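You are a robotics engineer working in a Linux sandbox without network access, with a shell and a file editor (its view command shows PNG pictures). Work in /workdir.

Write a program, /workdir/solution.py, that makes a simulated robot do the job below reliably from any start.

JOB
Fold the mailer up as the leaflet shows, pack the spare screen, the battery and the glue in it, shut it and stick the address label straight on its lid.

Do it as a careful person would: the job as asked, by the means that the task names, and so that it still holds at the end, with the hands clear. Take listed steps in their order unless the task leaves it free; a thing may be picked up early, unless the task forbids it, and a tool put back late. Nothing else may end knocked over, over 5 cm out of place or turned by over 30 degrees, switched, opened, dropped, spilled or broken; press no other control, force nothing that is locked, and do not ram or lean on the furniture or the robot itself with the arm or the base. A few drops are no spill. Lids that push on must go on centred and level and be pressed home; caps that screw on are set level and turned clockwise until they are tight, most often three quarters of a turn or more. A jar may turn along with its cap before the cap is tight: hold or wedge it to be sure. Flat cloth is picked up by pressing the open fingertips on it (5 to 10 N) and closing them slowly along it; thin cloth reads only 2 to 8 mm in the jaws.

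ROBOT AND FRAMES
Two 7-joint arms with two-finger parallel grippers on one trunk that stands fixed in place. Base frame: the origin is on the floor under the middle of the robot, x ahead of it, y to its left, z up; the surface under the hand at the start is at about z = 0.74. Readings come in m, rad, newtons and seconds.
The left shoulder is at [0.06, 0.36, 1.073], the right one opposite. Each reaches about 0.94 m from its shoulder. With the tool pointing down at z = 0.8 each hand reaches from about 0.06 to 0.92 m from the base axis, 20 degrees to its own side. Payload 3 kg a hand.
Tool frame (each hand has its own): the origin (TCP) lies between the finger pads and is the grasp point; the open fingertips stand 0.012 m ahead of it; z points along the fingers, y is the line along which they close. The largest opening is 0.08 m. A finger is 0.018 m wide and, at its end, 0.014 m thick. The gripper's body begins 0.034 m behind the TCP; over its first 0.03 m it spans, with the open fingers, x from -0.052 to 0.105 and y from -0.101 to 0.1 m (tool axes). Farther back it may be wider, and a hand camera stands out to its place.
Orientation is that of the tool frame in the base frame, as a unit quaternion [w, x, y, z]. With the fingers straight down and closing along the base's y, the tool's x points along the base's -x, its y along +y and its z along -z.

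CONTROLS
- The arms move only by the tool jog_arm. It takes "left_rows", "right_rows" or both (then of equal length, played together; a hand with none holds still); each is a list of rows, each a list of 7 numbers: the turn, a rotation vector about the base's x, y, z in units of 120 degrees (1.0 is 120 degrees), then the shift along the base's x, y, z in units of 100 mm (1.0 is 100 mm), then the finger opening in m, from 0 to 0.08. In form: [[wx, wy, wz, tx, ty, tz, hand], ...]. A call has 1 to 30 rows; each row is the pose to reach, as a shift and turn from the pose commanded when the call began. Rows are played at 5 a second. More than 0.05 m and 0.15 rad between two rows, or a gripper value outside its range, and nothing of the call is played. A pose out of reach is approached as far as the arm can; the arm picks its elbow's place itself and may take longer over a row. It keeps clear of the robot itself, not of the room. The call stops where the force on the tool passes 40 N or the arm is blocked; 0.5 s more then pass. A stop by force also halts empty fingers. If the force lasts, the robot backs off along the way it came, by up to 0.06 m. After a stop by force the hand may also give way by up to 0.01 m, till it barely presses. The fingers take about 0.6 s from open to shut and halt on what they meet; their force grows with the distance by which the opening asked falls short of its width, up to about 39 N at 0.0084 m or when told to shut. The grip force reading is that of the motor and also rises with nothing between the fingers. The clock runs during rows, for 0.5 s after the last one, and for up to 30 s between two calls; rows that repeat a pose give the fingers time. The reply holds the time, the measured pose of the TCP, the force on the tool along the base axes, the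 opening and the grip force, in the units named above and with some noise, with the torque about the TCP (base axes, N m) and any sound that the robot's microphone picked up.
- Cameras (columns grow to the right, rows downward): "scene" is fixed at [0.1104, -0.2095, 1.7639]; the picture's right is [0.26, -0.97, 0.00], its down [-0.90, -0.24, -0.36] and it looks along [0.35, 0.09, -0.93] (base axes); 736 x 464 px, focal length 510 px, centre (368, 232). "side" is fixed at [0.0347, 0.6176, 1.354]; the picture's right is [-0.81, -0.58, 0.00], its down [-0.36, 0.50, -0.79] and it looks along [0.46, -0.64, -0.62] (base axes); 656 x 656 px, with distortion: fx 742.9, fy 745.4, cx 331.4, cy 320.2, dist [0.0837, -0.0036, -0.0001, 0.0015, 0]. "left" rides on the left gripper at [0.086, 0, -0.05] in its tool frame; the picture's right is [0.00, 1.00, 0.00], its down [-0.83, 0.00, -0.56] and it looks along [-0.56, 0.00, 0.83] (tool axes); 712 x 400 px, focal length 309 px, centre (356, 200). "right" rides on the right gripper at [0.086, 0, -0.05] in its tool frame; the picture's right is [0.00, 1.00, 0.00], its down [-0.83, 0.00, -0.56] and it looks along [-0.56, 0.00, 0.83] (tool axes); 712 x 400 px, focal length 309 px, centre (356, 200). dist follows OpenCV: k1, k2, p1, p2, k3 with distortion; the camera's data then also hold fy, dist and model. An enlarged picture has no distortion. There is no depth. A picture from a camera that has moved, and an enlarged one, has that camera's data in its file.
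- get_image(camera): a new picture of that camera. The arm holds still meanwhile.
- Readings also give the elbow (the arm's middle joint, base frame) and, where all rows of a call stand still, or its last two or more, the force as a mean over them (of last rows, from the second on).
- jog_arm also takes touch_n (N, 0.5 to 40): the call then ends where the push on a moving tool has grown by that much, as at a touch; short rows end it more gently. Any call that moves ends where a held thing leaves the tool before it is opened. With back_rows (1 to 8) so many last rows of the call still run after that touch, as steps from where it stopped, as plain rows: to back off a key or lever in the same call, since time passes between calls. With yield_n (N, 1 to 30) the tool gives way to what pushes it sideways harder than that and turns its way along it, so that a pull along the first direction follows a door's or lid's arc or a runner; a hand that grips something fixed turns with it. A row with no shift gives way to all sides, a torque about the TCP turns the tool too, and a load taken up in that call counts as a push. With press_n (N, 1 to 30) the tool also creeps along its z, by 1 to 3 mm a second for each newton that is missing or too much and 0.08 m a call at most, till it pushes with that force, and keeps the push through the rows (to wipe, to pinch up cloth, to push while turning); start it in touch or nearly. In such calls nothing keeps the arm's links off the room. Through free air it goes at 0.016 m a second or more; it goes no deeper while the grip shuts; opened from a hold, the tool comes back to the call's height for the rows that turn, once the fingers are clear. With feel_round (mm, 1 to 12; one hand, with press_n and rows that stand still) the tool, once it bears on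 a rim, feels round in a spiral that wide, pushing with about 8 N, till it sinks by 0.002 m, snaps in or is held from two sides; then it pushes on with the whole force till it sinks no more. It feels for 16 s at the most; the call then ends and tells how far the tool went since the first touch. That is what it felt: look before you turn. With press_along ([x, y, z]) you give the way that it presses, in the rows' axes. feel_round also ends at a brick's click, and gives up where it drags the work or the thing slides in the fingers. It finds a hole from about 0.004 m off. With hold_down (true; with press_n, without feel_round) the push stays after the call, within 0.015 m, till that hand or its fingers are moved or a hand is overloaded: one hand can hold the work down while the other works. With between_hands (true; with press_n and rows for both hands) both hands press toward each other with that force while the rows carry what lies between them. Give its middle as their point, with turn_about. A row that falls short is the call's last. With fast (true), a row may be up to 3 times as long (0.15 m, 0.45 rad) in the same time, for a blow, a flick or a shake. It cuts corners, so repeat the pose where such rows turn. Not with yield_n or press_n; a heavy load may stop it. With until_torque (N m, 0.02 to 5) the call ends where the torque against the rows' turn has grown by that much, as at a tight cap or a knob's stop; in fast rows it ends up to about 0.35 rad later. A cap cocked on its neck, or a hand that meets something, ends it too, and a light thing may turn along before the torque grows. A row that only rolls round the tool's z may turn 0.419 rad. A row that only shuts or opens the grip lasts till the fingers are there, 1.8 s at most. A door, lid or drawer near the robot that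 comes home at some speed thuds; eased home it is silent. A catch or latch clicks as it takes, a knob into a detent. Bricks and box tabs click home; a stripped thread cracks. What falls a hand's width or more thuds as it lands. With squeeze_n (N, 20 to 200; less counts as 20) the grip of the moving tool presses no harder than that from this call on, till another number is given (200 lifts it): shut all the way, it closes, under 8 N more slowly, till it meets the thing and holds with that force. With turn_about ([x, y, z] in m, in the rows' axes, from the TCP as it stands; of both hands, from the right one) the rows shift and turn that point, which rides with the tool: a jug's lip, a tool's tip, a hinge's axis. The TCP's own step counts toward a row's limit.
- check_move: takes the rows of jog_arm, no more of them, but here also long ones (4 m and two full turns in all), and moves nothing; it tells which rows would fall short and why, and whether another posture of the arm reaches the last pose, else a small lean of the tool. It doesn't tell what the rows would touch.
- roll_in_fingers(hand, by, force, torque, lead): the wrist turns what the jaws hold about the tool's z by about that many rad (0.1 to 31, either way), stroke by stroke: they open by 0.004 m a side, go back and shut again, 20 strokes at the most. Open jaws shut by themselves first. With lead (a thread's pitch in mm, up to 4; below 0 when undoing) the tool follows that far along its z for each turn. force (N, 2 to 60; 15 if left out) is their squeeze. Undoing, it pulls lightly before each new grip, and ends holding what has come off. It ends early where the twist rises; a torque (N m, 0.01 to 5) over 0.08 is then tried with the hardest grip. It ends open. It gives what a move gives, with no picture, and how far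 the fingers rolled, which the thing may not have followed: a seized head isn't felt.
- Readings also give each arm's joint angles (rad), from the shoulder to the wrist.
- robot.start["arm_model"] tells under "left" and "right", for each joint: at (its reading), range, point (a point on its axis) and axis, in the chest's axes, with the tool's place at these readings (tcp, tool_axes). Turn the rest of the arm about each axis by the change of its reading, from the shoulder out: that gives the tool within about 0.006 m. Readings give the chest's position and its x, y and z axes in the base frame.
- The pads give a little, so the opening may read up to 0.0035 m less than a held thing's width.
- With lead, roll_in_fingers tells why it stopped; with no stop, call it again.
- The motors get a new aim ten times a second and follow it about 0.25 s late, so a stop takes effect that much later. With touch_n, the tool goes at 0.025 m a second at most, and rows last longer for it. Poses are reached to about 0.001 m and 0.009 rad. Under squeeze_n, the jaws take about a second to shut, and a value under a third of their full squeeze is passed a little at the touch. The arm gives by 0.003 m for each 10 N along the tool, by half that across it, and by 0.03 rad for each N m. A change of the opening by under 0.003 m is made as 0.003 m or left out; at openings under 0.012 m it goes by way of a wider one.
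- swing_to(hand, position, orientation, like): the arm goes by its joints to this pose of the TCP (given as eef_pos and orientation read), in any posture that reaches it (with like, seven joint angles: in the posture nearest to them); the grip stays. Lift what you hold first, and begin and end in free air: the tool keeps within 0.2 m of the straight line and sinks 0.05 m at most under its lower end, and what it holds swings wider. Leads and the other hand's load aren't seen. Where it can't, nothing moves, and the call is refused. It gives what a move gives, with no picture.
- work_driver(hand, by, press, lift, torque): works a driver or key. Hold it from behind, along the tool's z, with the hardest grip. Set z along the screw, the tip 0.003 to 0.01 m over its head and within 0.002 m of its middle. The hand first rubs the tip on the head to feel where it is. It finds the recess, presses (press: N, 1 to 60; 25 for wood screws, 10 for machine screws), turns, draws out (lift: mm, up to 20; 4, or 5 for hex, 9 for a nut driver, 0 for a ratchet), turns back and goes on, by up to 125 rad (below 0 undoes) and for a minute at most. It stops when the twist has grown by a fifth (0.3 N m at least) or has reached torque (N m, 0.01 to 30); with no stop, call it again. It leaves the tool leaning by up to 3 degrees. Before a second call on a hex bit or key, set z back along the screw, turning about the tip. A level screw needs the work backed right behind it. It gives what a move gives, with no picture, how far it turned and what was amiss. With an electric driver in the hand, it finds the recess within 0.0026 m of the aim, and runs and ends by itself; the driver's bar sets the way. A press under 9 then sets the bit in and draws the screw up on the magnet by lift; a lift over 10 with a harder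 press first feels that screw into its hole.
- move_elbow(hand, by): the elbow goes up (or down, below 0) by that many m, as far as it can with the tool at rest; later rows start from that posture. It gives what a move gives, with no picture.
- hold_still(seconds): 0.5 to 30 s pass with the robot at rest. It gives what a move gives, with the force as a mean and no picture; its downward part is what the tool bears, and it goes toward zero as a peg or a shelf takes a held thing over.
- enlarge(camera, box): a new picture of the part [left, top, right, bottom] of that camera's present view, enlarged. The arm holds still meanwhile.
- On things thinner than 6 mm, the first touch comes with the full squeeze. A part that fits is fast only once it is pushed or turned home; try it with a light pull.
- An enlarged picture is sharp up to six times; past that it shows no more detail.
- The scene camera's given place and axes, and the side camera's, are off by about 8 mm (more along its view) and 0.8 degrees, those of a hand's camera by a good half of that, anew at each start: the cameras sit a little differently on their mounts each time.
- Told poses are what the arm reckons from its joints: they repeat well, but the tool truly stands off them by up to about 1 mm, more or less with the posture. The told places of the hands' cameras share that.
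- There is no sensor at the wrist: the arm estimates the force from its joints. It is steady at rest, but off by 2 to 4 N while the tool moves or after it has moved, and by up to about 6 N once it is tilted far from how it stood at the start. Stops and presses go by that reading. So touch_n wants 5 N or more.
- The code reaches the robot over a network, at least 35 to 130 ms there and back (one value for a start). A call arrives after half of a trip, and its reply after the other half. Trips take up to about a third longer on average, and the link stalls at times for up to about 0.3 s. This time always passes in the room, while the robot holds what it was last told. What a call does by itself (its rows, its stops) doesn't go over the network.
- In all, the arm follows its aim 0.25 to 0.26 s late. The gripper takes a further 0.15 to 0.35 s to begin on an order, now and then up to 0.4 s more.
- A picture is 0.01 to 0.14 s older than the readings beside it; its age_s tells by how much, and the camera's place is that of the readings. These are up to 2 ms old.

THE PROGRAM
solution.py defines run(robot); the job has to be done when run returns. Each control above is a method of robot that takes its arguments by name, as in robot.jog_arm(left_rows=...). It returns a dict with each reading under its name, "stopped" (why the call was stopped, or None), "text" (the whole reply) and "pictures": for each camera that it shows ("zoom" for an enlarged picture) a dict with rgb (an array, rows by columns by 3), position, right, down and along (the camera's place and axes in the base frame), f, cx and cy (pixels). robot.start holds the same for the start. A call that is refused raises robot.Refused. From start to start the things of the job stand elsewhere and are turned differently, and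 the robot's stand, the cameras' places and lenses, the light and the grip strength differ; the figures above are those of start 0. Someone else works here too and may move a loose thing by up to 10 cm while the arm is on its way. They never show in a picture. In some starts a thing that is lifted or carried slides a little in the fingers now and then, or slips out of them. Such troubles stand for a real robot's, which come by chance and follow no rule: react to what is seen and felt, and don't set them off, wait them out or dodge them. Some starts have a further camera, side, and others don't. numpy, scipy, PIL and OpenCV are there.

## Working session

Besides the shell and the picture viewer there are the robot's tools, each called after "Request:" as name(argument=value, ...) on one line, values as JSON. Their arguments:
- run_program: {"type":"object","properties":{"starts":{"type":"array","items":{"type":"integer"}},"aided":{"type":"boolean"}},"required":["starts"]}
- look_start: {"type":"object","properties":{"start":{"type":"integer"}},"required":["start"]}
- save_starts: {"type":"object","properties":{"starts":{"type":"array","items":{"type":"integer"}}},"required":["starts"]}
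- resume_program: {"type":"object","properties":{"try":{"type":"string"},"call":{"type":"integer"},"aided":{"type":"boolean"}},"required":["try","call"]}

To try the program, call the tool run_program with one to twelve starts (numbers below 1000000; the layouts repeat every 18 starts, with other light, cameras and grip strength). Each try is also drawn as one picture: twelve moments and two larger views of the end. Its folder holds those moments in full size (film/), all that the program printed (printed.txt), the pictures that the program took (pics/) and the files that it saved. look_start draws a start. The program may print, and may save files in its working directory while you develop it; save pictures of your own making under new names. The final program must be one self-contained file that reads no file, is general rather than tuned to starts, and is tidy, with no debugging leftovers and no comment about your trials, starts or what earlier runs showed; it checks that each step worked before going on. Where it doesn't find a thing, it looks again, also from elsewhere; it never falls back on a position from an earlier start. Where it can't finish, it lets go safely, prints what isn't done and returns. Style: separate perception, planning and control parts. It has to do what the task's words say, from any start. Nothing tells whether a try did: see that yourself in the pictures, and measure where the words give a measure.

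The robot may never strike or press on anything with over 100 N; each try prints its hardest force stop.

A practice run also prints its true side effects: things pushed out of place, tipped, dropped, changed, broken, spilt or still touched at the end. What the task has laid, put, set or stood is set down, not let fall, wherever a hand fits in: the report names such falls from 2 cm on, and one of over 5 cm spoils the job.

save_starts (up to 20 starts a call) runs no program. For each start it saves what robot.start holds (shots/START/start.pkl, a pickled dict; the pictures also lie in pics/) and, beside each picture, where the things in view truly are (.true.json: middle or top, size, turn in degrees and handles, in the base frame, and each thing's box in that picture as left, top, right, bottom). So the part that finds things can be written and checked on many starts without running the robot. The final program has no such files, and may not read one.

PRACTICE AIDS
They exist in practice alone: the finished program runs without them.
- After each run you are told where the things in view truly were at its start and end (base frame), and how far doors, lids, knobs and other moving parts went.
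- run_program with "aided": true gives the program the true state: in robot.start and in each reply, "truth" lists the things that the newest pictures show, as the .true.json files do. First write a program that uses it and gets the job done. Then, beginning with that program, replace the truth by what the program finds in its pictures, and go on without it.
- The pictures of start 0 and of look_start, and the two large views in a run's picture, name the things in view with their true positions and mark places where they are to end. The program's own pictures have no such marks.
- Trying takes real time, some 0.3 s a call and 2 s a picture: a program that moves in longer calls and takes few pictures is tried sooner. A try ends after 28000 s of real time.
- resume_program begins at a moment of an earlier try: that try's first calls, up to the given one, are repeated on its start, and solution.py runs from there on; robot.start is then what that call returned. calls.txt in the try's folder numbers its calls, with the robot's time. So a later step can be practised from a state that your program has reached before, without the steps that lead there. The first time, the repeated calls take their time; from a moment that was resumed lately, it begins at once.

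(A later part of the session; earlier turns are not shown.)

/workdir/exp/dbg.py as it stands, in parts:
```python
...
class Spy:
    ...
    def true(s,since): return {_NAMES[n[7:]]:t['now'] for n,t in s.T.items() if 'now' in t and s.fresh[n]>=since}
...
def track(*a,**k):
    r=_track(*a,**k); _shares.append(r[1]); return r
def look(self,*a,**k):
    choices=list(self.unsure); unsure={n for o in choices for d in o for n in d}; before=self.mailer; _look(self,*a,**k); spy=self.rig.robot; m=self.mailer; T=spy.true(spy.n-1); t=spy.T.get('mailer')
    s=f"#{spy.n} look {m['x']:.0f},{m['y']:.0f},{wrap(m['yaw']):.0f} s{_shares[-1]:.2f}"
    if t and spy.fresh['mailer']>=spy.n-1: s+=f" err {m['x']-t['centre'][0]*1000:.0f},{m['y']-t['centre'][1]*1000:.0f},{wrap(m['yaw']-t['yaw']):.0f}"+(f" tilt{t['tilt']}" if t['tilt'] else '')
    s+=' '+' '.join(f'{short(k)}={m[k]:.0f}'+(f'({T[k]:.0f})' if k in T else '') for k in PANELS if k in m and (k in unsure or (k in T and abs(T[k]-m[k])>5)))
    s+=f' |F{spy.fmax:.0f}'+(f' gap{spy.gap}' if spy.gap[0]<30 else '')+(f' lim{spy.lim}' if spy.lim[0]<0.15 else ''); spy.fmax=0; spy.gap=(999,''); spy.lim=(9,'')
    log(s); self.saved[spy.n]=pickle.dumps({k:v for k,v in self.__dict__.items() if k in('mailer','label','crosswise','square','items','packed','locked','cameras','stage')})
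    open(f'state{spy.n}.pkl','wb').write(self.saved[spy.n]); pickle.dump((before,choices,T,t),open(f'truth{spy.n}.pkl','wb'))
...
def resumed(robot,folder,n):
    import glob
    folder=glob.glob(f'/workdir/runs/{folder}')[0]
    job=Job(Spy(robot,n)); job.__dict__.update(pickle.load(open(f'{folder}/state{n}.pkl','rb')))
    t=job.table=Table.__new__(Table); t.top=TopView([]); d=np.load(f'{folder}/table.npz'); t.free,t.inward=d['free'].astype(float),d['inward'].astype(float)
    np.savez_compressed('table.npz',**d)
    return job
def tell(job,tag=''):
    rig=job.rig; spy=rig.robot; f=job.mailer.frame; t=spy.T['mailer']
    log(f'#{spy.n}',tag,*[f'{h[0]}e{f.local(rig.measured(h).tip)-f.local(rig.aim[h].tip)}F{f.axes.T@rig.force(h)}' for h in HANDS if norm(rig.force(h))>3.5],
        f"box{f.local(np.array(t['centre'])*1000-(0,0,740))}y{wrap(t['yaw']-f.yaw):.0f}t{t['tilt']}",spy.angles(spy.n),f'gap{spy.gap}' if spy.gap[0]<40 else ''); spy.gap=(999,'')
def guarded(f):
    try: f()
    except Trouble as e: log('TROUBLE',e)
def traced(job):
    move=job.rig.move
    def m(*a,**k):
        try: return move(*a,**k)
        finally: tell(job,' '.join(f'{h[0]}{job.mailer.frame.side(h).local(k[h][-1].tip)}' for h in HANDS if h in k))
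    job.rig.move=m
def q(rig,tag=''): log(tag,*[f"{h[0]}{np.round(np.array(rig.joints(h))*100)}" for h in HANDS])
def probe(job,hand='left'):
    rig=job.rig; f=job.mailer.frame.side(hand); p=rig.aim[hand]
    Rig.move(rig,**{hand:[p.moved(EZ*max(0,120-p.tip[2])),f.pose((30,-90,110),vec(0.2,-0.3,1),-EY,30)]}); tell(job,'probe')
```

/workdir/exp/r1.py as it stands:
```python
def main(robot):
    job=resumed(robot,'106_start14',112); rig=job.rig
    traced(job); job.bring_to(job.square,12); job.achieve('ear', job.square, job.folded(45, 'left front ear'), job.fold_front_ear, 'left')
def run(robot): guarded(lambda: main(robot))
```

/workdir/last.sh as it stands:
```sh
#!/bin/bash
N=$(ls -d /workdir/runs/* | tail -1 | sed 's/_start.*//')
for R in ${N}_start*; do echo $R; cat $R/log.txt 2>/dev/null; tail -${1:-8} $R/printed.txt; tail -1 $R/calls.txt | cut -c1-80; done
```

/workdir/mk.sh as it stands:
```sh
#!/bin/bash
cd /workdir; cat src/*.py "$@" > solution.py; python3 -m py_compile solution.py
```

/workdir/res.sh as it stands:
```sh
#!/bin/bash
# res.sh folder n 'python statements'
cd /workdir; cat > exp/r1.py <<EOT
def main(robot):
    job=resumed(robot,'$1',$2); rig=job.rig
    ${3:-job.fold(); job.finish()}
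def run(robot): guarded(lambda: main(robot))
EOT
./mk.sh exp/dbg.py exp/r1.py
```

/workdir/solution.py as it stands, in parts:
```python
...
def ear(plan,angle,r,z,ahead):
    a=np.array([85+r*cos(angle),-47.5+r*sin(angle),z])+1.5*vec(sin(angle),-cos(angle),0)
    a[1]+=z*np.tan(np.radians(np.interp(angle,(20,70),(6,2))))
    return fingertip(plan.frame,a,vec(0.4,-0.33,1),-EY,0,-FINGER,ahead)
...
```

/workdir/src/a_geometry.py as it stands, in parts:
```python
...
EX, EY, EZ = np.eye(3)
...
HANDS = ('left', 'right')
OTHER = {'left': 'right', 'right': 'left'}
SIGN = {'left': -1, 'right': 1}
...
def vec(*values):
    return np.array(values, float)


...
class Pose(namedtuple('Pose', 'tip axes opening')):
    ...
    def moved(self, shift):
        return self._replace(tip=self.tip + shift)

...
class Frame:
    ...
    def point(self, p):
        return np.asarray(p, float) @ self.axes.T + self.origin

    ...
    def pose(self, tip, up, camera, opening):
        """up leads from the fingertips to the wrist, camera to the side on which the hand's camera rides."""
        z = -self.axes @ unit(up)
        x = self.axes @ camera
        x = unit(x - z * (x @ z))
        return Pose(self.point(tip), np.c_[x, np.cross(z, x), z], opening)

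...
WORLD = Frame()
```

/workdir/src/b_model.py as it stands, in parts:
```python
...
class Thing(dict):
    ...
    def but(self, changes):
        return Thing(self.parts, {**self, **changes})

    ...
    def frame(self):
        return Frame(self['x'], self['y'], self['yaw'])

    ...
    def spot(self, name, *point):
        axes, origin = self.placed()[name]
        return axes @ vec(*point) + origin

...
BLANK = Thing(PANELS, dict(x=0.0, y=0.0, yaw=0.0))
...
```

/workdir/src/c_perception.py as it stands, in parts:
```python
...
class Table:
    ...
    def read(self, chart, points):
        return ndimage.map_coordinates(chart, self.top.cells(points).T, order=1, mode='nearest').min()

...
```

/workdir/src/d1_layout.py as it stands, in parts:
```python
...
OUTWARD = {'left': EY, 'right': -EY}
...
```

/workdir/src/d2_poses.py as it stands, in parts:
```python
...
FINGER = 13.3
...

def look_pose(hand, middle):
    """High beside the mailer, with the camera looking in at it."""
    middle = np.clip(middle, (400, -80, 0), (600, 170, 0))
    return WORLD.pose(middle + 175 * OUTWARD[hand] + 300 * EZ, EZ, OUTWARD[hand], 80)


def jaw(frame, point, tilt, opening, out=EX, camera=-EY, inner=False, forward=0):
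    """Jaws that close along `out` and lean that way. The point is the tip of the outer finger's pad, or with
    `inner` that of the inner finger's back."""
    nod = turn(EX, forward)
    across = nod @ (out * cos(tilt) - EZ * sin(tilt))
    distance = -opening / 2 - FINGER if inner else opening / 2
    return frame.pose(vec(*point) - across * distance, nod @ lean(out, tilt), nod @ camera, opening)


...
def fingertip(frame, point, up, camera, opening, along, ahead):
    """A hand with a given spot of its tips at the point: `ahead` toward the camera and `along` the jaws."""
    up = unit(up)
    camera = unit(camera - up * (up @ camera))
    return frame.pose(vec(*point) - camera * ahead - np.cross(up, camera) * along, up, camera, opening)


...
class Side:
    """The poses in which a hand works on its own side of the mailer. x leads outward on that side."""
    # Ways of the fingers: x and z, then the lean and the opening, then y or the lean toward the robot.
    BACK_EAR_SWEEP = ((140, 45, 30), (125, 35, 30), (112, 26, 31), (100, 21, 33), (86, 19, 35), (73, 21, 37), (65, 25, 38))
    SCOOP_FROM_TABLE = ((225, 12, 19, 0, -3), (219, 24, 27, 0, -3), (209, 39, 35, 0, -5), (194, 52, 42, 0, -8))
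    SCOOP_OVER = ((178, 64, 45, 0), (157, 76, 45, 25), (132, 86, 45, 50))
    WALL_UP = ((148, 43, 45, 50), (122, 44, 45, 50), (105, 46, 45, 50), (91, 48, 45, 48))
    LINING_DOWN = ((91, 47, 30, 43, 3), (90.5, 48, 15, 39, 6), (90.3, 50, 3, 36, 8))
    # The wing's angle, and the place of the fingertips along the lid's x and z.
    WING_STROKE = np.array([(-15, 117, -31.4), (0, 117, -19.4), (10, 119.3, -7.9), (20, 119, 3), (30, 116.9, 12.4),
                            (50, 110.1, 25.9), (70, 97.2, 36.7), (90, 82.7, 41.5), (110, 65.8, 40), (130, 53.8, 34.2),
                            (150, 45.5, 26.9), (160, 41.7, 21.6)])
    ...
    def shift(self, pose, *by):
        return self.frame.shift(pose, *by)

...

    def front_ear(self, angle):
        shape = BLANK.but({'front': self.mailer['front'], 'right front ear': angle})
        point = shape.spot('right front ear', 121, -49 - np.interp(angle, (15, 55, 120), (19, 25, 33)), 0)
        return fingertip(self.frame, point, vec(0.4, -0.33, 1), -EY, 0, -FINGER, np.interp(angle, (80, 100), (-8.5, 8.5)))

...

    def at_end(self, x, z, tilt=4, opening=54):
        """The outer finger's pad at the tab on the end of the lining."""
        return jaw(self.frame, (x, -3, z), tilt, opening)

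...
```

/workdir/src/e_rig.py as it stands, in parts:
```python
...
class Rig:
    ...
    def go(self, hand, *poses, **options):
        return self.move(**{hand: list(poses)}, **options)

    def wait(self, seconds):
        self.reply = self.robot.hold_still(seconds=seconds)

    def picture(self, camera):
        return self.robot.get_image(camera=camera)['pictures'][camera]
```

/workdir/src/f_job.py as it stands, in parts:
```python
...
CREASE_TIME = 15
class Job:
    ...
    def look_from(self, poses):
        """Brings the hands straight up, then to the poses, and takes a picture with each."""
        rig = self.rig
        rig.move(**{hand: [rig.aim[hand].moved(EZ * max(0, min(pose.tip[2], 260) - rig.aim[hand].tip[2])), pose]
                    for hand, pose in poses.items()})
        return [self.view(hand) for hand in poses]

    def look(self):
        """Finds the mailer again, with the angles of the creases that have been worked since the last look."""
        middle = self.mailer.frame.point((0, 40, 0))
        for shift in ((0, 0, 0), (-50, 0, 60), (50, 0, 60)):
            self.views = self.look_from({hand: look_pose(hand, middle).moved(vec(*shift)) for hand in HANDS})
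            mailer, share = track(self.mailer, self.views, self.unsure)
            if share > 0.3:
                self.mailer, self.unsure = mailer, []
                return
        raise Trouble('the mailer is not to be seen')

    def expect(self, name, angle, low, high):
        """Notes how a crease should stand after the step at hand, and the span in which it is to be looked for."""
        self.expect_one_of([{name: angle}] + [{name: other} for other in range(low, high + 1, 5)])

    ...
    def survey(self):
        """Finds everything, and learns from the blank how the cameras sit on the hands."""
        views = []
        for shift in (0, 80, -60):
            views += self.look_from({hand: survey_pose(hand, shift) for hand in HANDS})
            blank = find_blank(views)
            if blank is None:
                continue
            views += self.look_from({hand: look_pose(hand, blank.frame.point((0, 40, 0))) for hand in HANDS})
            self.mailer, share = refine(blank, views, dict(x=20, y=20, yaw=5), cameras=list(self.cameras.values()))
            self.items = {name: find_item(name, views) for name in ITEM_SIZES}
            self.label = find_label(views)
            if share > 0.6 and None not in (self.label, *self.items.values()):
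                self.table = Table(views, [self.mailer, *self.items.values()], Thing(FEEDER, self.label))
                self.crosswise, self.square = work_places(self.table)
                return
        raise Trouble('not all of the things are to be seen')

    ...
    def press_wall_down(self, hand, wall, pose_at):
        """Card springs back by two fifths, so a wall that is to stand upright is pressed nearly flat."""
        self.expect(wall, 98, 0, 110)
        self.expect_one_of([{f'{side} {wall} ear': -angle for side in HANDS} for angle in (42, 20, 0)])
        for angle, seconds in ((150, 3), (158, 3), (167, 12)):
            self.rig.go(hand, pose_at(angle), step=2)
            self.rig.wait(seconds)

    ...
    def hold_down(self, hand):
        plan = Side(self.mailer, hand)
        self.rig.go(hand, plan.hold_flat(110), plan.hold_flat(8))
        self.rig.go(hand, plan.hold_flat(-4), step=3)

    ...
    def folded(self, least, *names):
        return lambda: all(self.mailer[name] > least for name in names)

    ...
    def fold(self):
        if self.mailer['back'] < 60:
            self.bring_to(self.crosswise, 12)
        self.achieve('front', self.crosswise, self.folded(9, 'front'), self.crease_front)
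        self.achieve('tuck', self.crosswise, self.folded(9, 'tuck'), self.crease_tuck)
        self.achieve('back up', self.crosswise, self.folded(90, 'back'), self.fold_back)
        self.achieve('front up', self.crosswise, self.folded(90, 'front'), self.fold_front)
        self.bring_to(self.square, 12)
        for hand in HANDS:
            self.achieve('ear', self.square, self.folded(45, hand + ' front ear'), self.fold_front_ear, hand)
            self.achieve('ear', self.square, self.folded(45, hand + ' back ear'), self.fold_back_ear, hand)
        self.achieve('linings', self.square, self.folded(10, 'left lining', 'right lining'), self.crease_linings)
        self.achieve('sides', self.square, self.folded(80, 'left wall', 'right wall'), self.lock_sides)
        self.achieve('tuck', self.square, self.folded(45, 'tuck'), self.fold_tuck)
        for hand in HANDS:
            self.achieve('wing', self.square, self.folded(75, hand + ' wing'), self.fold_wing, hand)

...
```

Request:
resume_program(try="107_start14", call=121, aided=true)

```text
start 14: the program ran to its end; ended at 346 s after 35 calls; force stops 0; side effects: none; picture: runs/110_start14/film.png
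truly, at the start (base frame, m): mailer middle [0.449, 0.106, 0.741], turned -86.0 degrees; spare screen middle [0.583, 0.398, 0.748], turned -55.0 degrees; mailer inside top [0.453, 0.106, 0.743], turned -86.0 degrees; battery middle [0.48, 0.523, 0.748], turned -6.0 degrees; glue middle [0.7, 0.265, 0.749], turned -145.0 degrees; address label middle [0.588, -0.326, 0.815], turned -82.0 degrees; mailer left inner wall middle [0.435, 0.297, 0.741], turned to -0.0 degrees (shut 90.0, open 0.0); label feeder middle [0.628, -0.32, 0.777], turned -82.0 degrees; mailer right lid wing middle [0.616, 0.017, 0.741], turned to 0.0 degrees (shut 90.0, open 0.0); mailer left wall top middle [0.437, 0.262, 0.741], turned to -0.0 degrees (shut 90.0, open 0.0); mailer right back ear middle [0.536, 0.005, 0.741], turned to 0.0 degrees (shut 90.0, open 0.0); mailer left outer wall middle [0.44, 0.226, 0.741], turned to -0.0 degrees (shut 90.0, open 0.0); mailer right inner wall middle [0.463, -0.086, 0.741], turned to -0.0 degrees (shut 90.0, open 0.0); mailer left back ear middle [0.521, 0.217, 0.741], turned to 0.0 degrees (shut 90.0, open 0.0); mailer right wall top middle [0.46, -0.051, 0.741], turned to -0.0 degrees (shut 90.0, open 0.0); mailer right outer wall middle [0.457, -0.015, 0.741], turned to -0.0 degrees (shut 90.0, open 0.0)
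truly, at the end (base frame, m): mailer middle [0.465, 0.036, 0.742], turned -92.0 degrees; spare screen middle [0.58, 0.66, 0.748], turned 0.0 degrees; mailer inside top [0.469, 0.035, 0.743], turned -92.0 degrees; battery middle [0.48, 0.523, 0.748], turned -6.0 degrees; glue middle [0.442, 0.66, 0.749], turned 0.0 degrees; address label middle [0.588, -0.326, 0.815], turned -82.0 degrees; mailer left lid wing middle [0.496, 0.135, 0.851], turned to 0.4 degrees (shut 90.0, open 0.0); mailer right lid wing middle [0.489, -0.066, 0.851], turned to 0.0 degrees (shut 90.0, open 0.0); mailer tuck flap middle [0.47, 0.035, 0.924], turned to 13.8 degrees (shut 90.0, open 0.0); mailer lid middle [0.493, 0.035, 0.852], turned to 3.4 degrees (shut 90.0, open 0.0); mailer left back ear middle [0.527, 0.134, 0.775], turned to -44.7 degrees (shut 90.0, open 0.0); mailer right back ear middle [0.52, -0.067, 0.775], turned to -44.7 degrees (shut 90.0, open 0.0); mailer left front ear middle [0.435, 0.13, 0.774], turned to 66.3 degrees (shut 90.0, open 0.0); mailer right front ear middle [0.43, -0.053, 0.775], turned to 78.1 degrees (shut 90.0, open 0.0); mailer left inner wall middle [0.472, 0.227, 0.742], turned to 0.4 degrees (shut 90.0, open 0.0); mailer left wall top middle [0.471, 0.192, 0.742], turned to -0.4 degrees (shut 90.0, open 0.0)
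truly, parts that move: mailer left inner wall turns from 90 (shut) to 0 (open) degrees: -0 at the start, -0 to 0.5 on the way, 0.4 at the end; mailer right lid wing turns from 90 (shut) to 0 (open) degrees: 0 at the start, 0 to 0 on the way, 0 at the end; mailer left wall top turns from 90 (shut) to 0 (open) degrees: -0 at the start, -0.4 to -0 on the way, -0.4 at the end; mailer right back ear turns from 90 (shut) to 0 (open) degrees: 0 at the start, -44.8 to 0 on the way, -44.7 at the end; mailer left outer wall turns from 90 (shut) to 0 (open) degrees: -0 at the start, -8.3 to 3.3 on the way, -0 at the end; mailer right inner wall turns from 90 (shut) to 0 (open) degrees: -0 at the start, -0 to 0.5 on the way, 0.3 at the end; mailer left back ear turns from 90 (shut) to 0 (open) degrees: 0 at the start, -44.8 to 0 on the way, -44.7 at the end; mailer right wall top turns from 90 (shut) to 0 (open) degrees: -0 at the start, -0.5 to 0.3 on the way, -0.3 at the end
```

```bash
cd /workdir; ./last.sh 3
```

```text
/workdir/runs/110_start14
#123 r[186.   0.  10.] box[-0. -0.  1.]y0t0 T=14 LID=4 Rbe=-45 Rfe=-42 B=100 F=96 
#124 r[186.   0.  -2.] le[-0. -0.  0.]F[-1. -3.  2.] re[0. 1. 7.]F[ 4. -2. 21.] box[-0. -0.  2.]y0t0 T=14 LID=4 Rbe=-45 Rfe=-42 B=100 F=96 
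#125 l[110. -87.  10.] re[0. 1. 7.]F[ 4. -2. 21.] box[-0. -0.  2.]y0t0 Rbe=-45 Lfe=-41 Rfe=-42 F=96 
#126 l[132. -49.  10.] re[0. 1. 7.]F[ 4. -2. 22.] box[-0. -0.  2.]y0t0 Lbe=-45 Rbe=-45 Lfe=14 Rfe=-42 
#127 l[116. -24.  18.] re[0. 1. 7.]F[ 3. -2. 20.] box[-0.  1.  5.]y0t2 Lbe=-45 Rbe=-45 Lfe=60 Rfe=-42 Row=2 Low=-3 
#128 l[104. -17.  23.] le[-2. -0.  1.]F[-5. -3.  2.] re[0. 1. 7.]F[ 3. -2. 20.] box[1. 1. 8.]y0t4 Lbe=-45 Rbe=-45 Lfe=74 Rfe=-42 Row=4 Low=-3 
#129 l[93. -8. 25.] le[-9.  0.  2.]F[-21.  -4.   8.] re[2. 2. 7.]F[ 8. -0. 21.] box[ 4.  8. 10.]y-2t5 Lbe=-45 Rbe=-45 Lfe=74 Rfe=-42 Row=5 Low=-6 
#130 l[87. -5. 26.] le[-12.  -0.   4.]F[-28.  -4.  12.] re[4. 2. 7.]F[11. -0. 22.] box[ 6. 10. 11.]y-2t6 Lbe=-45 Rbe=-45 Lfe=75 Rfe=-42 Row=6 Low=-8 
#131 l[81. -5. 26.] le[-14.   0.   5.]F[-33.  -3.  14.] re[5. 3. 7.]F[14.  1. 22.] box[ 9. 10. 11.]y-2t6 Lbe=-45 Rbe=-45 Lfe=76 Rfe=-42 Row=6 Low=-8 
#132  le[-3.  1.  1.]F[-8. -0.  5.] re[4. 3. 7.]F[12.  0. 21.] box[ 9. 10.  5.]y-2t3 Lbe=-45 Rbe=-45 Lfe=113 Row=3 F=93 
#133  le[-3.  1.  1.]F[-8. -0.  5.] re[4. 3. 7.]F[12.  0. 22.] box[ 9. 10.  5.]y-2t3 Lbe=-45 Rbe=-45 Lfe=114 Row=3 F=93 
#134 l[93. -8. 25.] re[3. 2. 7.]F[ 9. -0. 20.] box[7. 9. 3.]y-2t1 Lbe=-45 Rbe=-45 Lfe=93 F=88 
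#135 l[156. -24.  58.] re[2. 2. 7.]F[ 8. -0. 19.] box[7. 9. 2.]y-2t0 Lbe=-45 Rbe=-45 Lfe=66 Rfe=-42 
#136 probe re[2. 2. 7.]F[ 6. -1. 20.] box[6. 9. 2.]y-2t0 T=14 LID=3 Rbe=-45 Lfe=66 Rfe=-42 F=87 
#137 l[175.  40. 300.] r[175.  40. 300.] box[5. 9. 2.]y-2t0 T=14 LID=3 Lbe=-45 Rbe=-45 Lfe=66 Rfe=-42 
#139 look 465,36,-92 s0.85 err 1,0,-0 F=87 Lfe=77(66) |F36 lim(0.01, 'rq1#123')
look l[ 234.   49. -210.  237.   48.  109. -163.] r[ 166.  -36. -111.  228.  -36.  105.  -82.]
#140 l[186.   0.  10.] box[ 0. -1.  2.]y0t0 LID=3 Lbe=-45 Lfe=66 B=100 F=87 
#141 l[186.   0.  -2.] le[-0.  1.  7.]F[-2. -6. 20.] box[ 0. -1.  2.]y0t0 LID=3 Lbe=-45 Lfe=66 B=99 F=87 
#142 r[110. -87.  10.] le[-0.  1.  7.]F[-1. -6. 22.] box[ 0. -1.  2.]y0t0 Lbe=-45 Lfe=66 Rfe=-38 F=87 
#143 r[132. -49.  10.] le[-0.  1.  7.]F[-2. -6. 20.] box[ 0. -1.  2.]y0t0 Lbe=-45 Rbe=-45 Lfe=66 Rfe=18 
#144 r[116. -24.  18.] le[-0.  2.  7.]F[-1. -5. 20.] box[0. 0. 5.]y0t2 Lbe=-45 Rbe=-45 Lfe=66 Rfe=60 Low=2 
#145 r[104. -17.  23.] le[-0.  2.  7.]F[-2. -5. 21.] re[-0.  0.  0.]F[ 4. -1. -0.] box[0. 0. 6.]y0t3 Rbe=-45 Lfe=66 Rfe=79 Low=3 
#146 r[93. -8. 25.] le[-0.  2.  7.]F[-1. -5. 20.] re[ 1. -0.  0.]F[ 3. -3.  2.] box[0. 0. 6.]y0t3 Rbe=-45 Lfe=66 Rfe=100 Low=3 
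#147 r[87. -5. 26.] le[-0.  2.  7.]F[-1. -5. 21.] box[0. 0. 7.]y0t3 Rbe=-45 Lfe=66 Rfe=110 F=92 Low=3 
#148 r[75. -8. 25.] le[-0.  2.  7.]F[-1. -5. 20.] box[0. 0. 5.]y0t2 Rbe=-45 Rfe=133 B=99 F=87 Low=2 
#149  le[-0.  2.  7.]F[-2. -5. 21.] box[0. 0. 5.]y0t2 Rbe=-45 Rfe=133 B=99 F=87 Low=2 
#150  le[-0.  2.  7.]F[-1. -5. 21.] box[0. 0. 5.]y0t2 Rbe=-45 Rfe=132 B=99 F=87 Low=2 
#151 r[93. -8. 25.] le[-0.  2.  7.]F[-2. -5. 20.] box[0. 0. 2.]y0t0 Rbe=-45 Lfe=66 Rfe=102 
#152 r[156. -24.  58.] le[-0.  2.  7.]F[-1. -5. 20.] box[0. 0. 2.]y0t0 Lbe=-45 Lfe=66 Rfe=78 
#153 probe le[-0.  2.  7.]F[-0. -5. 21.] box[0. 0. 2.]y0t0 T=14 LID=3 Lbe=-45 Lfe=66 Rfe=78 F=84 
#154 l[175.  32. 300.] r[175.  48. 300.] box[0. 0. 2.]y0t0 T=14 LID=3 Lbe=-45 Rbe=-45 Lfe=66 Rfe=78 
#156 look 466,36,-92 s0.84 err 1,0,-0 F=84 Lfe=77(66) Rfe=85(78) |F22 lim(0.12, 'lq1#142')
look l[ 220.   56. -198.  233.   57.  113. -168.] r[ 245.   30. -205.  226.   31.  104. -136.]
156 346.5 s get_image
```

```bash
cd /workdir; cat runs/102_start14/log.txt | tail -22; sed -n '/def lock_side/,/# ---- Lid/p' runs/102_start14/solution.py; sed -n '/def raise_sides/,/def lock_side/p' runs/102_start14/solution.py | head -40;  cat runs/103_start14/log.txt | tail -30
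```

```text
#155 lock_right_side
#155 raise_sides
#156 l[238.  -3.   8.] r[238.  -3.   8.] box[-0. -1.  1.]y-0t0 Lbe=71 Rbe=72 Rfe=79 Lfe=76 Riw=22 Liw=22 
#157 l[ 74. -12.  65.] r[ 74. -12.  65.] le[ 0. -0.  1.]F[-3. -3.  1.] box[ 1. -7.  1.]y-0t0 Lbe=89 Rbe=89 Rfe=89 Lfe=89 Riw=72 Liw=72 Ltop=6 Rtop=7 Low=89 Row=90 
#158 l[ 77. -12.  70.] le[-0. -0.  0.]F[-3. -1.  2.] box[ 1. -7.  1.]y-0t0 Lbe=88 Rbe=90 Rfe=90 Lfe=89 Riw=71 Liw=58 Ltop=4 Rtop=7 Low=88 Row=90 
#159 r[ 72. -12.  51.] le[-0. -0.  0.]F[-3. -0.  2.] box[ 1. -7.  1.]y-0t0 Lbe=88 Rbe=89 Rfe=89 Lfe=89 Riw=117 Liw=58 Ltop=4 Rtop=9 Low=88 Row=90 
#160 l[192. -12. 159.] box[-1. -8.  1.]y-0t0 Rbe=89 Rfe=89 Riw=119 Liw=43 Rtop=9 Row=88 F=74 B=67 
#161 l[  55. -133.   50.] le[ 0. -0.  0.]F[-1. -3.  6.] box[-2. -8.  2.]y-0t0 Rbe=88 Rfe=88 Lfe=76 Riw=121 Rtop=8 Row=87 F=75 B=67 
#162 l[  55. -128.   50.] box[-3. -1.  1.]y-4t0 Rbe=88 Rfe=89 Lfe=78 Riw=123 Rtop=7 Row=86 F=84 B=67 
#163 l[ 45. 143. 198.] le[-2.  2.  2.]F[-4.  2.  7.] box[ 2. -1.  2.]y-7t1 T=19 Rbe=90 Rfe=90 Riw=123 Rtop=6 Row=90 F=83 B=66 
#164 l[ 45.  45. 200.] le[-3.  3.  3.]F[-7.  2.  7.] re[ 2. -1. -1.]F[ 8. -5.  1.] box[ 5. 11.  3.]y-14t1 T=42 Rbe=96 Rfe=99 Riw=125 Rtop=7 Row=91 F=83 B=80 
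#164 press_lining_home right
#165 r[ 85. -12.  31.] le[-2.  2.  2.]F[-6.  0.  6.] re[-1. -1.  4.]F[ 4. -4. 13.] box[ 7. 10.  3.]y-14t1 T=43 Rbe=90 Rfe=90 Riw=128 Rtop=37 Row=90 F=83 B=81 
#167 r[ 85. -12.  22.] le[-2.  2.  2.]F[-6.  0.  5.] re[ 3. -0.  7.]F[13. -2. 17.] box[ 6. 11.  3.]y-13t1 T=43 Rbe=90 Rfe=90 Riw=121 Rtop=58 Row=90 F=83 B=81 
#168 r[ 85. -12.  16.] le[-2.  2.  2.]F[-7.  0.  6.] re[ 3.  0. 11.]F[18. -6. 29.] box[ 6. 11.  3.]y-13t1 T=43 Rbe=90 Rfe=90 Riw=119 Rtop=60 Row=90 F=83 B=81 
  #169 STOP stopped in row 1 (right hand): the force on the tool passed its limit at 42 N (the readings are from after the stop); the commande
#169 r[ 85. -12.  13.] le[-4.  5.  5.]F[-5. -1.  7.] re[0. 0. 0.]F[ 8. -2.  1.] box[7. 6. 2.]y-10t0 T=40 Rbe=90 Rfe=90 Riw=118 Rtop=62 Row=90 F=83 B=81 
TROUBLE a move was stopped: stopped in row 1 (right hand): the force on the tool passed its limit at 42 N (the readings are from after the stop); the commanded pose is now the measured one
    def raise_sides(self, hands):
        """Gets under the linings, curls them over and stands the walls up."""
        plans = {hand: Side(self.mailer, hand) for hand in hands}
        approach, lift = {}, {}
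        for hand, plan in plans.items():
            flat = self.mailer[hand + ' wall'] < 25
            way = plan.SCOOP_FROM_TABLE if flat else ((190, 75, 42, 0),)
            above = [(245, 130, 19, 0, -3), (245, 50, 19, 0, -3)] if flat else [(205, 130, 25, 0)]
            approach[hand] = [plan.scoop(*at) for at in (*above, way[0])]
            lift[hand] = [plan.scoop(*at) for at in way + plan.SCOOP_OVER] + [plan.claw(*at) for at in plan.WALL_UP]
        self.rig.move(**approach)
        for hand in hands:
            self.expect_one_of([side_angles(hand, *angles) for angles in SIDE_STATES])
        self.rig.move(**lift, step=12)

    def press_lining_home(self, hand):
        """Pinches the doubled wall and presses on its rim with the palm, till the tab clicks into the floor."""
        rig, plan = self.rig, Side(self.mailer, hand)
        clicked = rig.go(hand, plan.claw(90.3, 40, 0, 24, 8), plan.claw(90.1, 31, 0, 9.3, 8), step=8)
        rig.wait(0.5)
        for z in (22, 16, 13):
            if not clicked:
                clicked = rig.go(hand, plan.claw(90.1, z, 0, 9.3, 8), step=4)
        rig.go(hand, plan.claw(90.1, 28, 0, 9.3, 8), plan.claw(100, 30, 0, 30, 8), plan.claw(100, 110, 0, 30, 8))

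    def lock_right_side(self):
        """While the right hand holds the wall loosely, the left one pushes the front and back walls upright."""
        rig, left, right = self.rig, Side(self.mailer, 'left'), Side(self.mailer, 'right')
        self.raise_sides(HANDS)
        rig.go('left', left.claw(91, 50, 55, 50), step=12)
        rig.go('right', *[right.claw(*at) for at in right.LINING_DOWN], step=8)
        rig.go('left', *[left.claw(*at) for at in left.WALL_UP[-2::-1]], left.claw(190, 50, 45, 50),
               left.claw(215, 70, 40, 50), left.claw(215, 150, 20, 50), step=20)
        self.mailer = self.mailer.but(side_angles('left', *SIDE_STATES[1]))
        rig.go('left', left.half_turned(140, -20, 170, 80),
               *[left.front_push(*at) for at in ((80, -40, 150), (55, -80, 100), (55, -80, 50))])
        self.expect('front', 88, 70, 90)
        self.expect('back', 88, 70, 90)
        rig.go('left', left.front_push(55, -49, 50), left.front_push(55, -75, 50), step=6)
        rig.go('left', left.front_push(60, -70, 110), left.front_push(70, -10, 170),
#88  le[ 0. -0.  6.]F[-1.  4. 18.] box[-1.  1.  2.]y-0t0 F=82 
#89 141 le[ 0. -0.  6.]F[-1.  4. 18.] re[-0. -2.  2.]F[-1. -5.  6.] box[-1.  1.  2.]y1t0 F=138 Rfe=-3 Lfe=-3 gap(34, 'l7/l6#89')
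#90 15 le[ 0. -0.  6.]F[-1.  3. 18.] re[ 0. -1.  1.]F[-0. -4.  5.] box[-1.  1.  2.]y1t0 F=138 Rfe=-5 Lfe=-5 gap(34, 'l7/l6#90')
#91 rel le[ 0. -0.  6.]F[-1.  3. 18.] box[-1.  1.  2.]y1t0 F=82 
#92 later le[ 0. -1.  6.]F[-1.  3. 18.] box[-1.  1.  2.]y1t0 F=82 
#93 141 le[ 1. -1.  6.]F[-1.  3. 18.] re[-0. -2.  1.]F[-1. -4.  7.] box[-1.  1.  2.]y1t0 F=138 Rfe=-3 Lfe=-3 gap(34, 'l7/l6#93')
#95 30 le[ 1. -1.  6.]F[-0.  2. 18.] re[ 0. -1.  1.]F[ 0. -2.  6.] box[-1.  2.  2.]y1t0 F=138 Rfe=-5 Lfe=-5 gap(34, 'l7/l6#94')
#96 rel le[ 1. -1.  6.]F[-0.  2. 17.] box[-1.  2.  2.]y1t0 F=82 
#97 later le[ 1. -1.  6.]F[-1.  2. 18.] re[-1. -0.  0.]F[-3. -2.  0.] box[-1.  1.  2.]y1t0 F=82 
#98 141 le[ 1. -1.  6.]F[-0.  2. 18.] re[-0. -2.  2.]F[-2. -4.  4.] box[-1.  2.  2.]y1t0 F=137 Rfe=-2 Lfe=-2 gap(33, 'l7/l6#98')
#102 60 le[ 1. -1.  6.]F[ 0.  2. 17.] re[ 0. -1.  1.]F[-1. -3.  3.] box[-1.  2.  2.]y1t0 F=138 Rfe=-4 Lfe=-4 gap(33, 'l7/l6#99')
#103 rel le[ 1. -1.  6.]F[-0.  3. 18.] box[-1.  2.  2.]y1t0 F=82 
#104 later le[ 1. -1.  6.]F[-0.  2. 18.] box[-1.  2.  2.]y1t0 F=82 
#105 150 le[ 1. -1.  6.]F[ 0.  2. 17.] re[ 0. -3.  5.]F[-2. -7. 13.] box[-1.  3.  1.]y1t0 F=141 Rfe=-5 Lfe=-5 gap(32, 'l7/l6#105')
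#106 15 le[ 1. -1.  6.]F[ 0.  2. 17.] re[ 0. -1.  3.]F[-0. -3.  7.] box[-1.  3.  1.]y1t0 F=144 Rfe=-17 Lfe=-17 gap(31, 'l7/l6#106')
#107 rel le[ 1. -1.  6.]F[ 0.  2. 17.] box[-1.  3.  2.]y1t0 F=86 Rfe=-6 Lfe=-6 
#108 later le[ 1. -1.  6.]F[ 0.  2. 18.] box[-1.  3.  2.]y1t0 F=86 Rfe=-6 Lfe=-6 
#109 160 le[ 1. -1.  6.]F[ 2.  1. 17.] re[ 1. -3. 10.]F[-6. -9. 21.] box[0. 6. 1.]y2t0 F=144 Rfe=-12 Lfe=-12 gap(28, 'l6/blade#109')
#110 15 le[ 1. -1.  6.]F[ 1.  2. 17.] re[1. 0. 5.]F[-2. -0. 10.] box[0. 6. 1.]y2t0 F=152 Rfe=-43 Lfe=-43 gap(27, 'l6/blade#110')
#111 rel le[ 1. -1.  6.]F[ 1.  2. 17.] box[0. 6. 2.]y2t0 F=91 Rfe=-22 Lfe=-22 
#112 later le[ 1. -1.  6.]F[ 0.  2. 17.] box[0. 6. 2.]y2t0 F=91 Rfe=-22 Lfe=-22 
```

```bash
cd /workdir; sed -n '/def raise_front/,/# ---- Ears/p' runs/101_start14/solution.py; sed -n '/def front_fold/,/^class Side/p' runs/101_start14/solution.py; sed -n '/def front_push/,/def wall_grip/p' runs/102_start14/solution.py; cat runs/101_start14/log.txt
```

```text
    def raise_front(self):
        """Folds the front wall far over and holds it there, so that it springs back to nearly upright."""
        rig, plan = self.rig, EndWalls(self.mailer)
        start = self.mailer['front'] - 3
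        rig.move(left=[plan.hold(150), plan.hold(8)], right=[plan.front(-125, 130, 30), plan.front(-120, 8, 30)])
        rig.go('left', plan.hold(-3), step=3)
        self.expect('front', 82, 0, 110)
        rig.go('right', *map(plan.front_fold, np.linspace(start, 141, 20)), step=20)
        rig.wait(CREASE_TIME)
        rig.go('right', *map(plan.front_fold, range(132, 60, -7)))
        rig.move(left=[plan.hold(60)], right=[rig.aim['right'].moved(60 * EZ)])

    def raise_back(self):
        """The same for the back wall, with the lid as the lever."""
        rig, plan = self.rig, EndWalls(self.mailer)
        rig.move(left=[plan.back(280, 130, 22), plan.back(276, 7, 22)], right=[plan.hold(150), plan.hold(8)])
        rig.go('right', plan.hold(-3), step=3)
        self.expect('back', 80, 0, 110)
        self.expect('lid', 0, -10, 20)
        rig.go('left', *map(plan.back_fold, np.linspace(-2, 140, 30)))
        rig.wait(CREASE_TIME)
        rig.go('left', *map(plan.back_fold, range(132, 50, -7)))
        rig.move(left=[rig.aim['left'].moved(60 * EZ)], right=[plan.hold(60)])

    # ---- Ears
    def front_fold(self, angle):
        tilt = np.interp(angle, (30, 80), (30, 20))
        edge, slope = BLANK.but({'front': angle}).spot('front', 0, -113, 0), max(angle, 90 - tilt)
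        return self.front(edge[1] + 11 * cos(slope), max(6, edge[2] - 11 * sin(slope)), tilt)

    def back_fold(self, angle):
        give = np.clip(0.8 * angle, 0, 8)
        angles = {'back': angle, 'lid': give, 'tuck': self.mailer['tuck'] + 0.35 * give}
        edge, slope = BLANK.but(angles).spot('tuck', 0, 267.5, 0), max(sum(angles.values()), 68)
        return self.back(edge[1] - 12 * cos(slope), max(7, edge[2] - 12 * sin(slope)), 22)


class Side:
    def front_push(self, x, y, z):
        return self.frame.pose((x, y - 40 - FINGER, z), lean(EX, 38), EX, 80)

    def back_push(self, x, y, z):
        return self.frame.pose((x, y + FINGER, z), lean(EX, 35), EX, 0)

    def half_turned(self, x, y, z, opening):
        return self.frame.pose((x, y, z), lean(EX, 25), heading(-45), opening)

    def wall_grip(self, z, opening):
#86 raise_back
#95 look 570,21,-2 s0.65 err 2,-1,0 B=81(80) LID=-3(1) |F18 lim(-0.0, 'lq7#87')
#95 fold
#95 carry_by_wall
#103 look 450,40,-90 s0.63 err 1,-1,0  |F3
#103 fold_front_ear left
#112 look 451,40,-90 s0.65 err 1,0,0 Lfe=77(76) |F22 lim(0.11, 'lq5#106')
#112 fold_back_ear left
#125 look 453,40,-90 s0.68 err 1,0,-0 Lbe=74(72) |F23 lim(-0.0, 'lq5#120')
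#125 fold_front_ear right
#134 look 454,40,-90 s0.69 err 1,0,-0 Rfe=88(79) |F22
#134 fold_back_ear right
#147 look 455,41,-90 s0.68 err 0,1,0 Rfe=88(79) Rbe=75(72) |F24
#147 crease_linings
#154 look 456,41,-90 s0.64 err 1,-0,0 Liw=23(22) Riw=25(22) Rfe=88(79) |F24
#154 lock_right_side
#154 raise_sides
#163 press_lining_home right
  #168 STOP stopped in row 1 (right hand): the force on the tool passed its limit at 43 N (the readings are from after the stop); the commande
TROUBLE a move was stopped: stopped in row 1 (right hand): the force on the tool passed its limit at 43 N (the readings are from after the stop); the commanded pose is now the measured one
```

```bash
cd /workdir; python3 - <<'E'
p='src/f_job.py'; s=open(p).read()
s=s.replace("self.expect(wall, 98, 0, 110)","self.expect(wall, 90, 0, 110)").replace("for angle in (42, 20, 0)]","for angle in (20, 40, 0)]").replace("((150, 3), (158, 3), (167, 12))","((148, 3), (155, CREASE_TIME))")
s=s.replace("self.folded(90, 'back')","self.folded(85, 'back')").replace("self.folded(90, 'front')","self.folded(85, 'front')")
old=s[s.index("        middle = self.mailer.frame.point((0, 40, 0))"):s.index("            mailer, share = track(")]
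s=s.replace(old,'''        for shift in ((0, 0, 0), (-50, 0, 60), (50, 0, 60)):
            self.views = []
            for ahead in (-110, 110):
                poses = {hand: look_pose(hand, self.mailer, ahead * SIGN[hand]).moved(vec(*shift)) for hand in HANDS}
                self.views += self.look_from(poses)
''')
s=s.replace("look_pose(hand, blank.frame.point((0, 40, 0)))","look_pose(hand, blank)")
open(p,'w').write(s)
p='src/d2_poses.py'; s=open(p).read()
old=s[s.index("def look_pose("):s.index("def jaw(")]
s=s.replace(old,'''def look_pose(hand, mailer, ahead=0):
    """High beside the mailer, with the camera looking in at it."""
    middle = np.clip(mailer.frame.point((0, 25, 0)), (400, -80, 0), (600, 170, 0))
    return WORLD.pose(middle + 175 * OUTWARD[hand] + vec(ahead, 0, 300), EZ, OUTWARD[hand], 80)


''')
open(p,'w').write(s)
p='exp/dbg.py'; s=open(p).read()
s=s.replace("T=spy.true(spy.n-1)","T=spy.true(spy.n-4)").replace("spy.fresh['mailer']>=spy.n-1","spy.fresh['mailer']>=spy.n-4")
open(p,'w').write(s)
E
./res.sh 099_start14 70 "job.achieve('back up', job.crosswise, job.folded(85, 'back'), job.fold_back); job.achieve('f up', job.crosswise, job.folded(85, 'front'), job.fold_front); job.bring_to(job.square,12)"
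```

```text
(no output)
```

Request:
resume_program(try="099_start14", call=70, aided=true)

```text
start 14: the program ran to its end; ended at 242 s after 43 calls; force stops 0; side effects: none; picture: runs/111_start14/film.png
truly, at the start (base frame, m): mailer middle [0.449, 0.106, 0.741], turned -86.0 degrees; spare screen middle [0.583, 0.398, 0.748], turned -55.0 degrees; mailer inside top [0.453, 0.106, 0.743], turned -86.0 degrees; battery middle [0.48, 0.523, 0.748], turned -6.0 degrees; glue middle [0.7, 0.265, 0.749], turned -145.0 degrees; address label middle [0.588, -0.326, 0.815], turned -82.0 degrees; mailer left inner wall middle [0.435, 0.297, 0.741], turned to -0.0 degrees (shut 90.0, open 0.0); label feeder middle [0.628, -0.32, 0.777], turned -82.0 degrees; mailer right lid wing middle [0.616, 0.017, 0.741], turned to 0.0 degrees (shut 90.0, open 0.0); mailer left wall top middle [0.437, 0.262, 0.741], turned to -0.0 degrees (shut 90.0, open 0.0); mailer right back ear middle [0.536, 0.005, 0.741], turned to 0.0 degrees (shut 90.0, open 0.0); mailer left outer wall middle [0.44, 0.226, 0.741], turned to -0.0 degrees (shut 90.0, open 0.0); mailer right inner wall middle [0.463, -0.086, 0.741], turned to -0.0 degrees (shut 90.0, open 0.0); mailer left back ear middle [0.521, 0.217, 0.741], turned to 0.0 degrees (shut 90.0, open 0.0); mailer right wall top middle [0.46, -0.051, 0.741], turned to -0.0 degrees (shut 90.0, open 0.0); mailer right outer wall middle [0.457, -0.015, 0.741], turned to -0.0 degrees (shut 90.0, open 0.0)
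truly, at the end (base frame, m): mailer middle [0.456, 0.041, 0.741], turned -90.0 degrees; spare screen middle [0.58, 0.66, 0.748], turned 0.0 degrees; mailer inside top [0.46, 0.041, 0.743], turned -90.0 degrees; battery middle [0.48, 0.523, 0.748], turned -6.0 degrees; glue middle [0.442, 0.66, 0.749], turned 0.0 degrees; address label middle [0.588, -0.326, 0.815], turned -82.0 degrees; mailer right lid wing middle [0.505, -0.06, 0.853], turned to 0.0 degrees (shut 90.0, open 0.0); mailer tuck flap middle [0.497, 0.041, 0.929], turned to 12.2 degrees (shut 90.0, open 0.0); mailer left lid wing middle [0.504, 0.141, 0.853], turned to 0.5 degrees (shut 90.0, open 0.0); mailer lid middle [0.504, 0.041, 0.854], turned to 1.1 degrees (shut 90.0, open 0.0); mailer left front ear middle [0.4, 0.146, 0.772], turned to -14.0 degrees (shut 90.0, open 0.0); mailer right back ear middle [0.512, -0.065, 0.772], turned to -17.3 degrees (shut 90.0, open 0.0); mailer left back ear middle [0.511, 0.146, 0.772], turned to -17.3 degrees (shut 90.0, open 0.0); mailer left inner wall middle [0.455, 0.232, 0.742], turned to 0.1 degrees (shut 90.0, open 0.0); mailer left wall top middle [0.455, 0.197, 0.742], turned to -0.1 degrees (shut 90.0, open 0.0); mailer left outer wall middle [0.455, 0.162, 0.742], turned to 0.3 degrees (shut 90.0, open 0.0)
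truly, parts that move: mailer left inner wall turns from 90 (shut) to 0 (open) degrees: -0 at the start, -0 to 0.1 on the way, 0.1 at the end; mailer right lid wing turns from 90 (shut) to 0 (open) degrees: 0 at the start, 0 to 0 on the way, 0 at the end; mailer left wall top turns from 90 (shut) to 0 (open) degrees: -0 at the start, -0.3 to -0 on the way, -0.1 at the end; mailer right back ear turns from 90 (shut) to 0 (open) degrees: 0 at the start, -35 to 0 on the way, -17.3 at the end; mailer left outer wall turns from 90 (shut) to 0 (open) degrees: -0 at the start, -0 to 0.3 on the way, 0.3 at the end; mailer right inner wall turns from 90 (shut) to 0 (open) degrees: -0 at the start, -0 to -0 on the way, -0 at the end; mailer left back ear turns from 90 (shut) to 0 (open) degrees: 0 at the start, -35 to 0.3 on the way, -17.3 at the end; mailer right wall top turns from 90 (shut) to 0 (open) degrees: -0 at the start, -0 to 0.3 on the way, 0.3 at the end
```

```bash
cd /workdir; ./last.sh 3
```

```text
/workdir/runs/111_start14
#71 fold_back
#75 press_wall_down left back
#87 look 570,17,-3 s0.62 err 1,-1,0 B=92(90) LID=-2(2) Lbe=-19(-17) Rbe=-19(-17) |F23 lim(0.13, 'rq7#74')
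#87 fold_front
#90 press_wall_down right front
#102 look 570,20,-2 s0.56 err 1,-0,-0 F=92(89) Lfe=-15(-14) Rfe=-15(-14) |F25 lim(0.1, 'lq7#89')
#102 carry_by_tuck
#113 look 456,40,-90 s0.54 err -0,-1,0  |F3
113 242.5 s get_image
```

```bash
cd /workdir; python3 - <<'E'
p='src/d2_poses.py'; s=open(p).read()
old=s[s.index("    def front_ear(self, angle):"):s.index("    def at_end(")]
s=s.replace(old,'''    def on_ear(self, wall, angle, radius, height):
        """A point on the outer face of an ear."""
        shape = BLANK.but({wall: min(self.mailer[wall], 88), f'right {wall} ear': angle})
        return shape.spot(f'right {wall} ear', 85 + radius, (49 + height) * (1 if wall == 'back' else -1), 0)

    def front_ear(self, angle):
        radius, height, forward, ahead = (np.interp(angle, (15, 60, 80, 105, 150), values) for values in (
            (36, 36, 34, 31, 34), (19, 22, 26, 32, 32), (0.33, 0.33, 0.3, 0.15, 0), (-8.5, -8.5, -8.5, 8.5, 8.5)))
        return fingertip(self.frame, self.on_ear('front', angle, radius, height), vec(0.42, -forward, 1), -EY, 0, -FINGER, ahead)

    def back_ear(self, angle):
        """Between the open jaws, for the hand's body to stay in front of the wing."""
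        return fingertip(self.frame, self.on_ear('back', angle, 37, 17), vec(0.58, -0.15, 1), EX, 80, 40, -8.5)

    def back_ear_sweep(self, *point):
        return fingertip(self.frame, point, vec(0.4, -0.55, 1), -EY, 0, -FINGER, 0)

''')
s=s.replace("((140, 45, 30), (125, 35, 30), (112, 26, 31), (100, 21, 33), (86, 19, 35), (73, 21, 37), (65, 25, 38))","((140, 45, 30), (125, 33, 30), (112, 22, 31), (100, 16, 33), (86, 14, 35), (73, 14, 37), (64, 19, 38), (57, 26, 38))")
open(p,'w').write(s)
E
cat > exp/t1.py <<'E'
def main(robot):
    job=resumed(robot,'111_start14',113); rig=job.rig; traced(job)
    hand='left'; plan=Side(job.mailer,hand)
    job.hold_down(OTHER[hand])
    start=job.mailer[hand+' back ear']-10
    behind=plan.back_ear(start)
    rig.go(hand, plan.shift(behind, 70, 0, 130), plan.shift(behind, 55, 0, 45), plan.shift(behind, 30, 3, 3), behind)
    rig.picture('side') if 'side' in robot.start['pictures'] else rig.picture('scene')
    for a,b in ((start,10),(10,64)): rig.go(hand, *map(plan.back_ear, np.linspace(a, b, 7)), step=12)
    rig.wait(12)
    sweep = [plan.back_ear_sweep(*point) for point in plan.BACK_EAR_SWEEP]
    rig.go(hand, *map(plan.back_ear, (50, 35, 20)), plan.shift(plan.back_ear(20), 40, 0, 20), step=20)
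    rig.go(hand, plan.back_ear_sweep(175, 45, 45), sweep[0])
    for i in (1,3,5,6): rig.go(hand, *sweep[i:i+(2 if i<5 else 1)], step=12)
    rig.go(hand, sweep[7], step=12)
    rig.wait(15); tell(job)
    rig.go(hand, *sweep[-2:1:-1], plan.back_ear_sweep(150, 20, 60), plan.back_ear_sweep(190, 10, 120), step=20)
    start=job.mailer[hand+' front ear']-20
    P=plan.front_ear
    rig.go(hand, plan.shift(P(start), 0, -20, 90), P(start))
    for a,b in ((start,60),(60,90),(90,120),(120,135),(135,150)):
        rig.go(hand, *map(P, np.linspace(a, b, 3+int(b-a)//10)), step=12)
    rig.wait(15); tell(job)
    rig.go(hand, *map(P, (135,120, 105, 90, 75, 60)), plan.shift(P(60), 40, 0, 40), step=20)
    probe(job,hand)
    job.expect(hand+' front ear',88,-40,100); job.expect(hand+' back ear',88,-40,100); job.expect('front',80,70,100); job.expect('back',80,70,100); job.look(); q(rig,'look')
def run(robot): guarded(lambda: main(robot))
E
./mk.sh exp/dbg.py exp/t1.py
```

```text
(no output)
```

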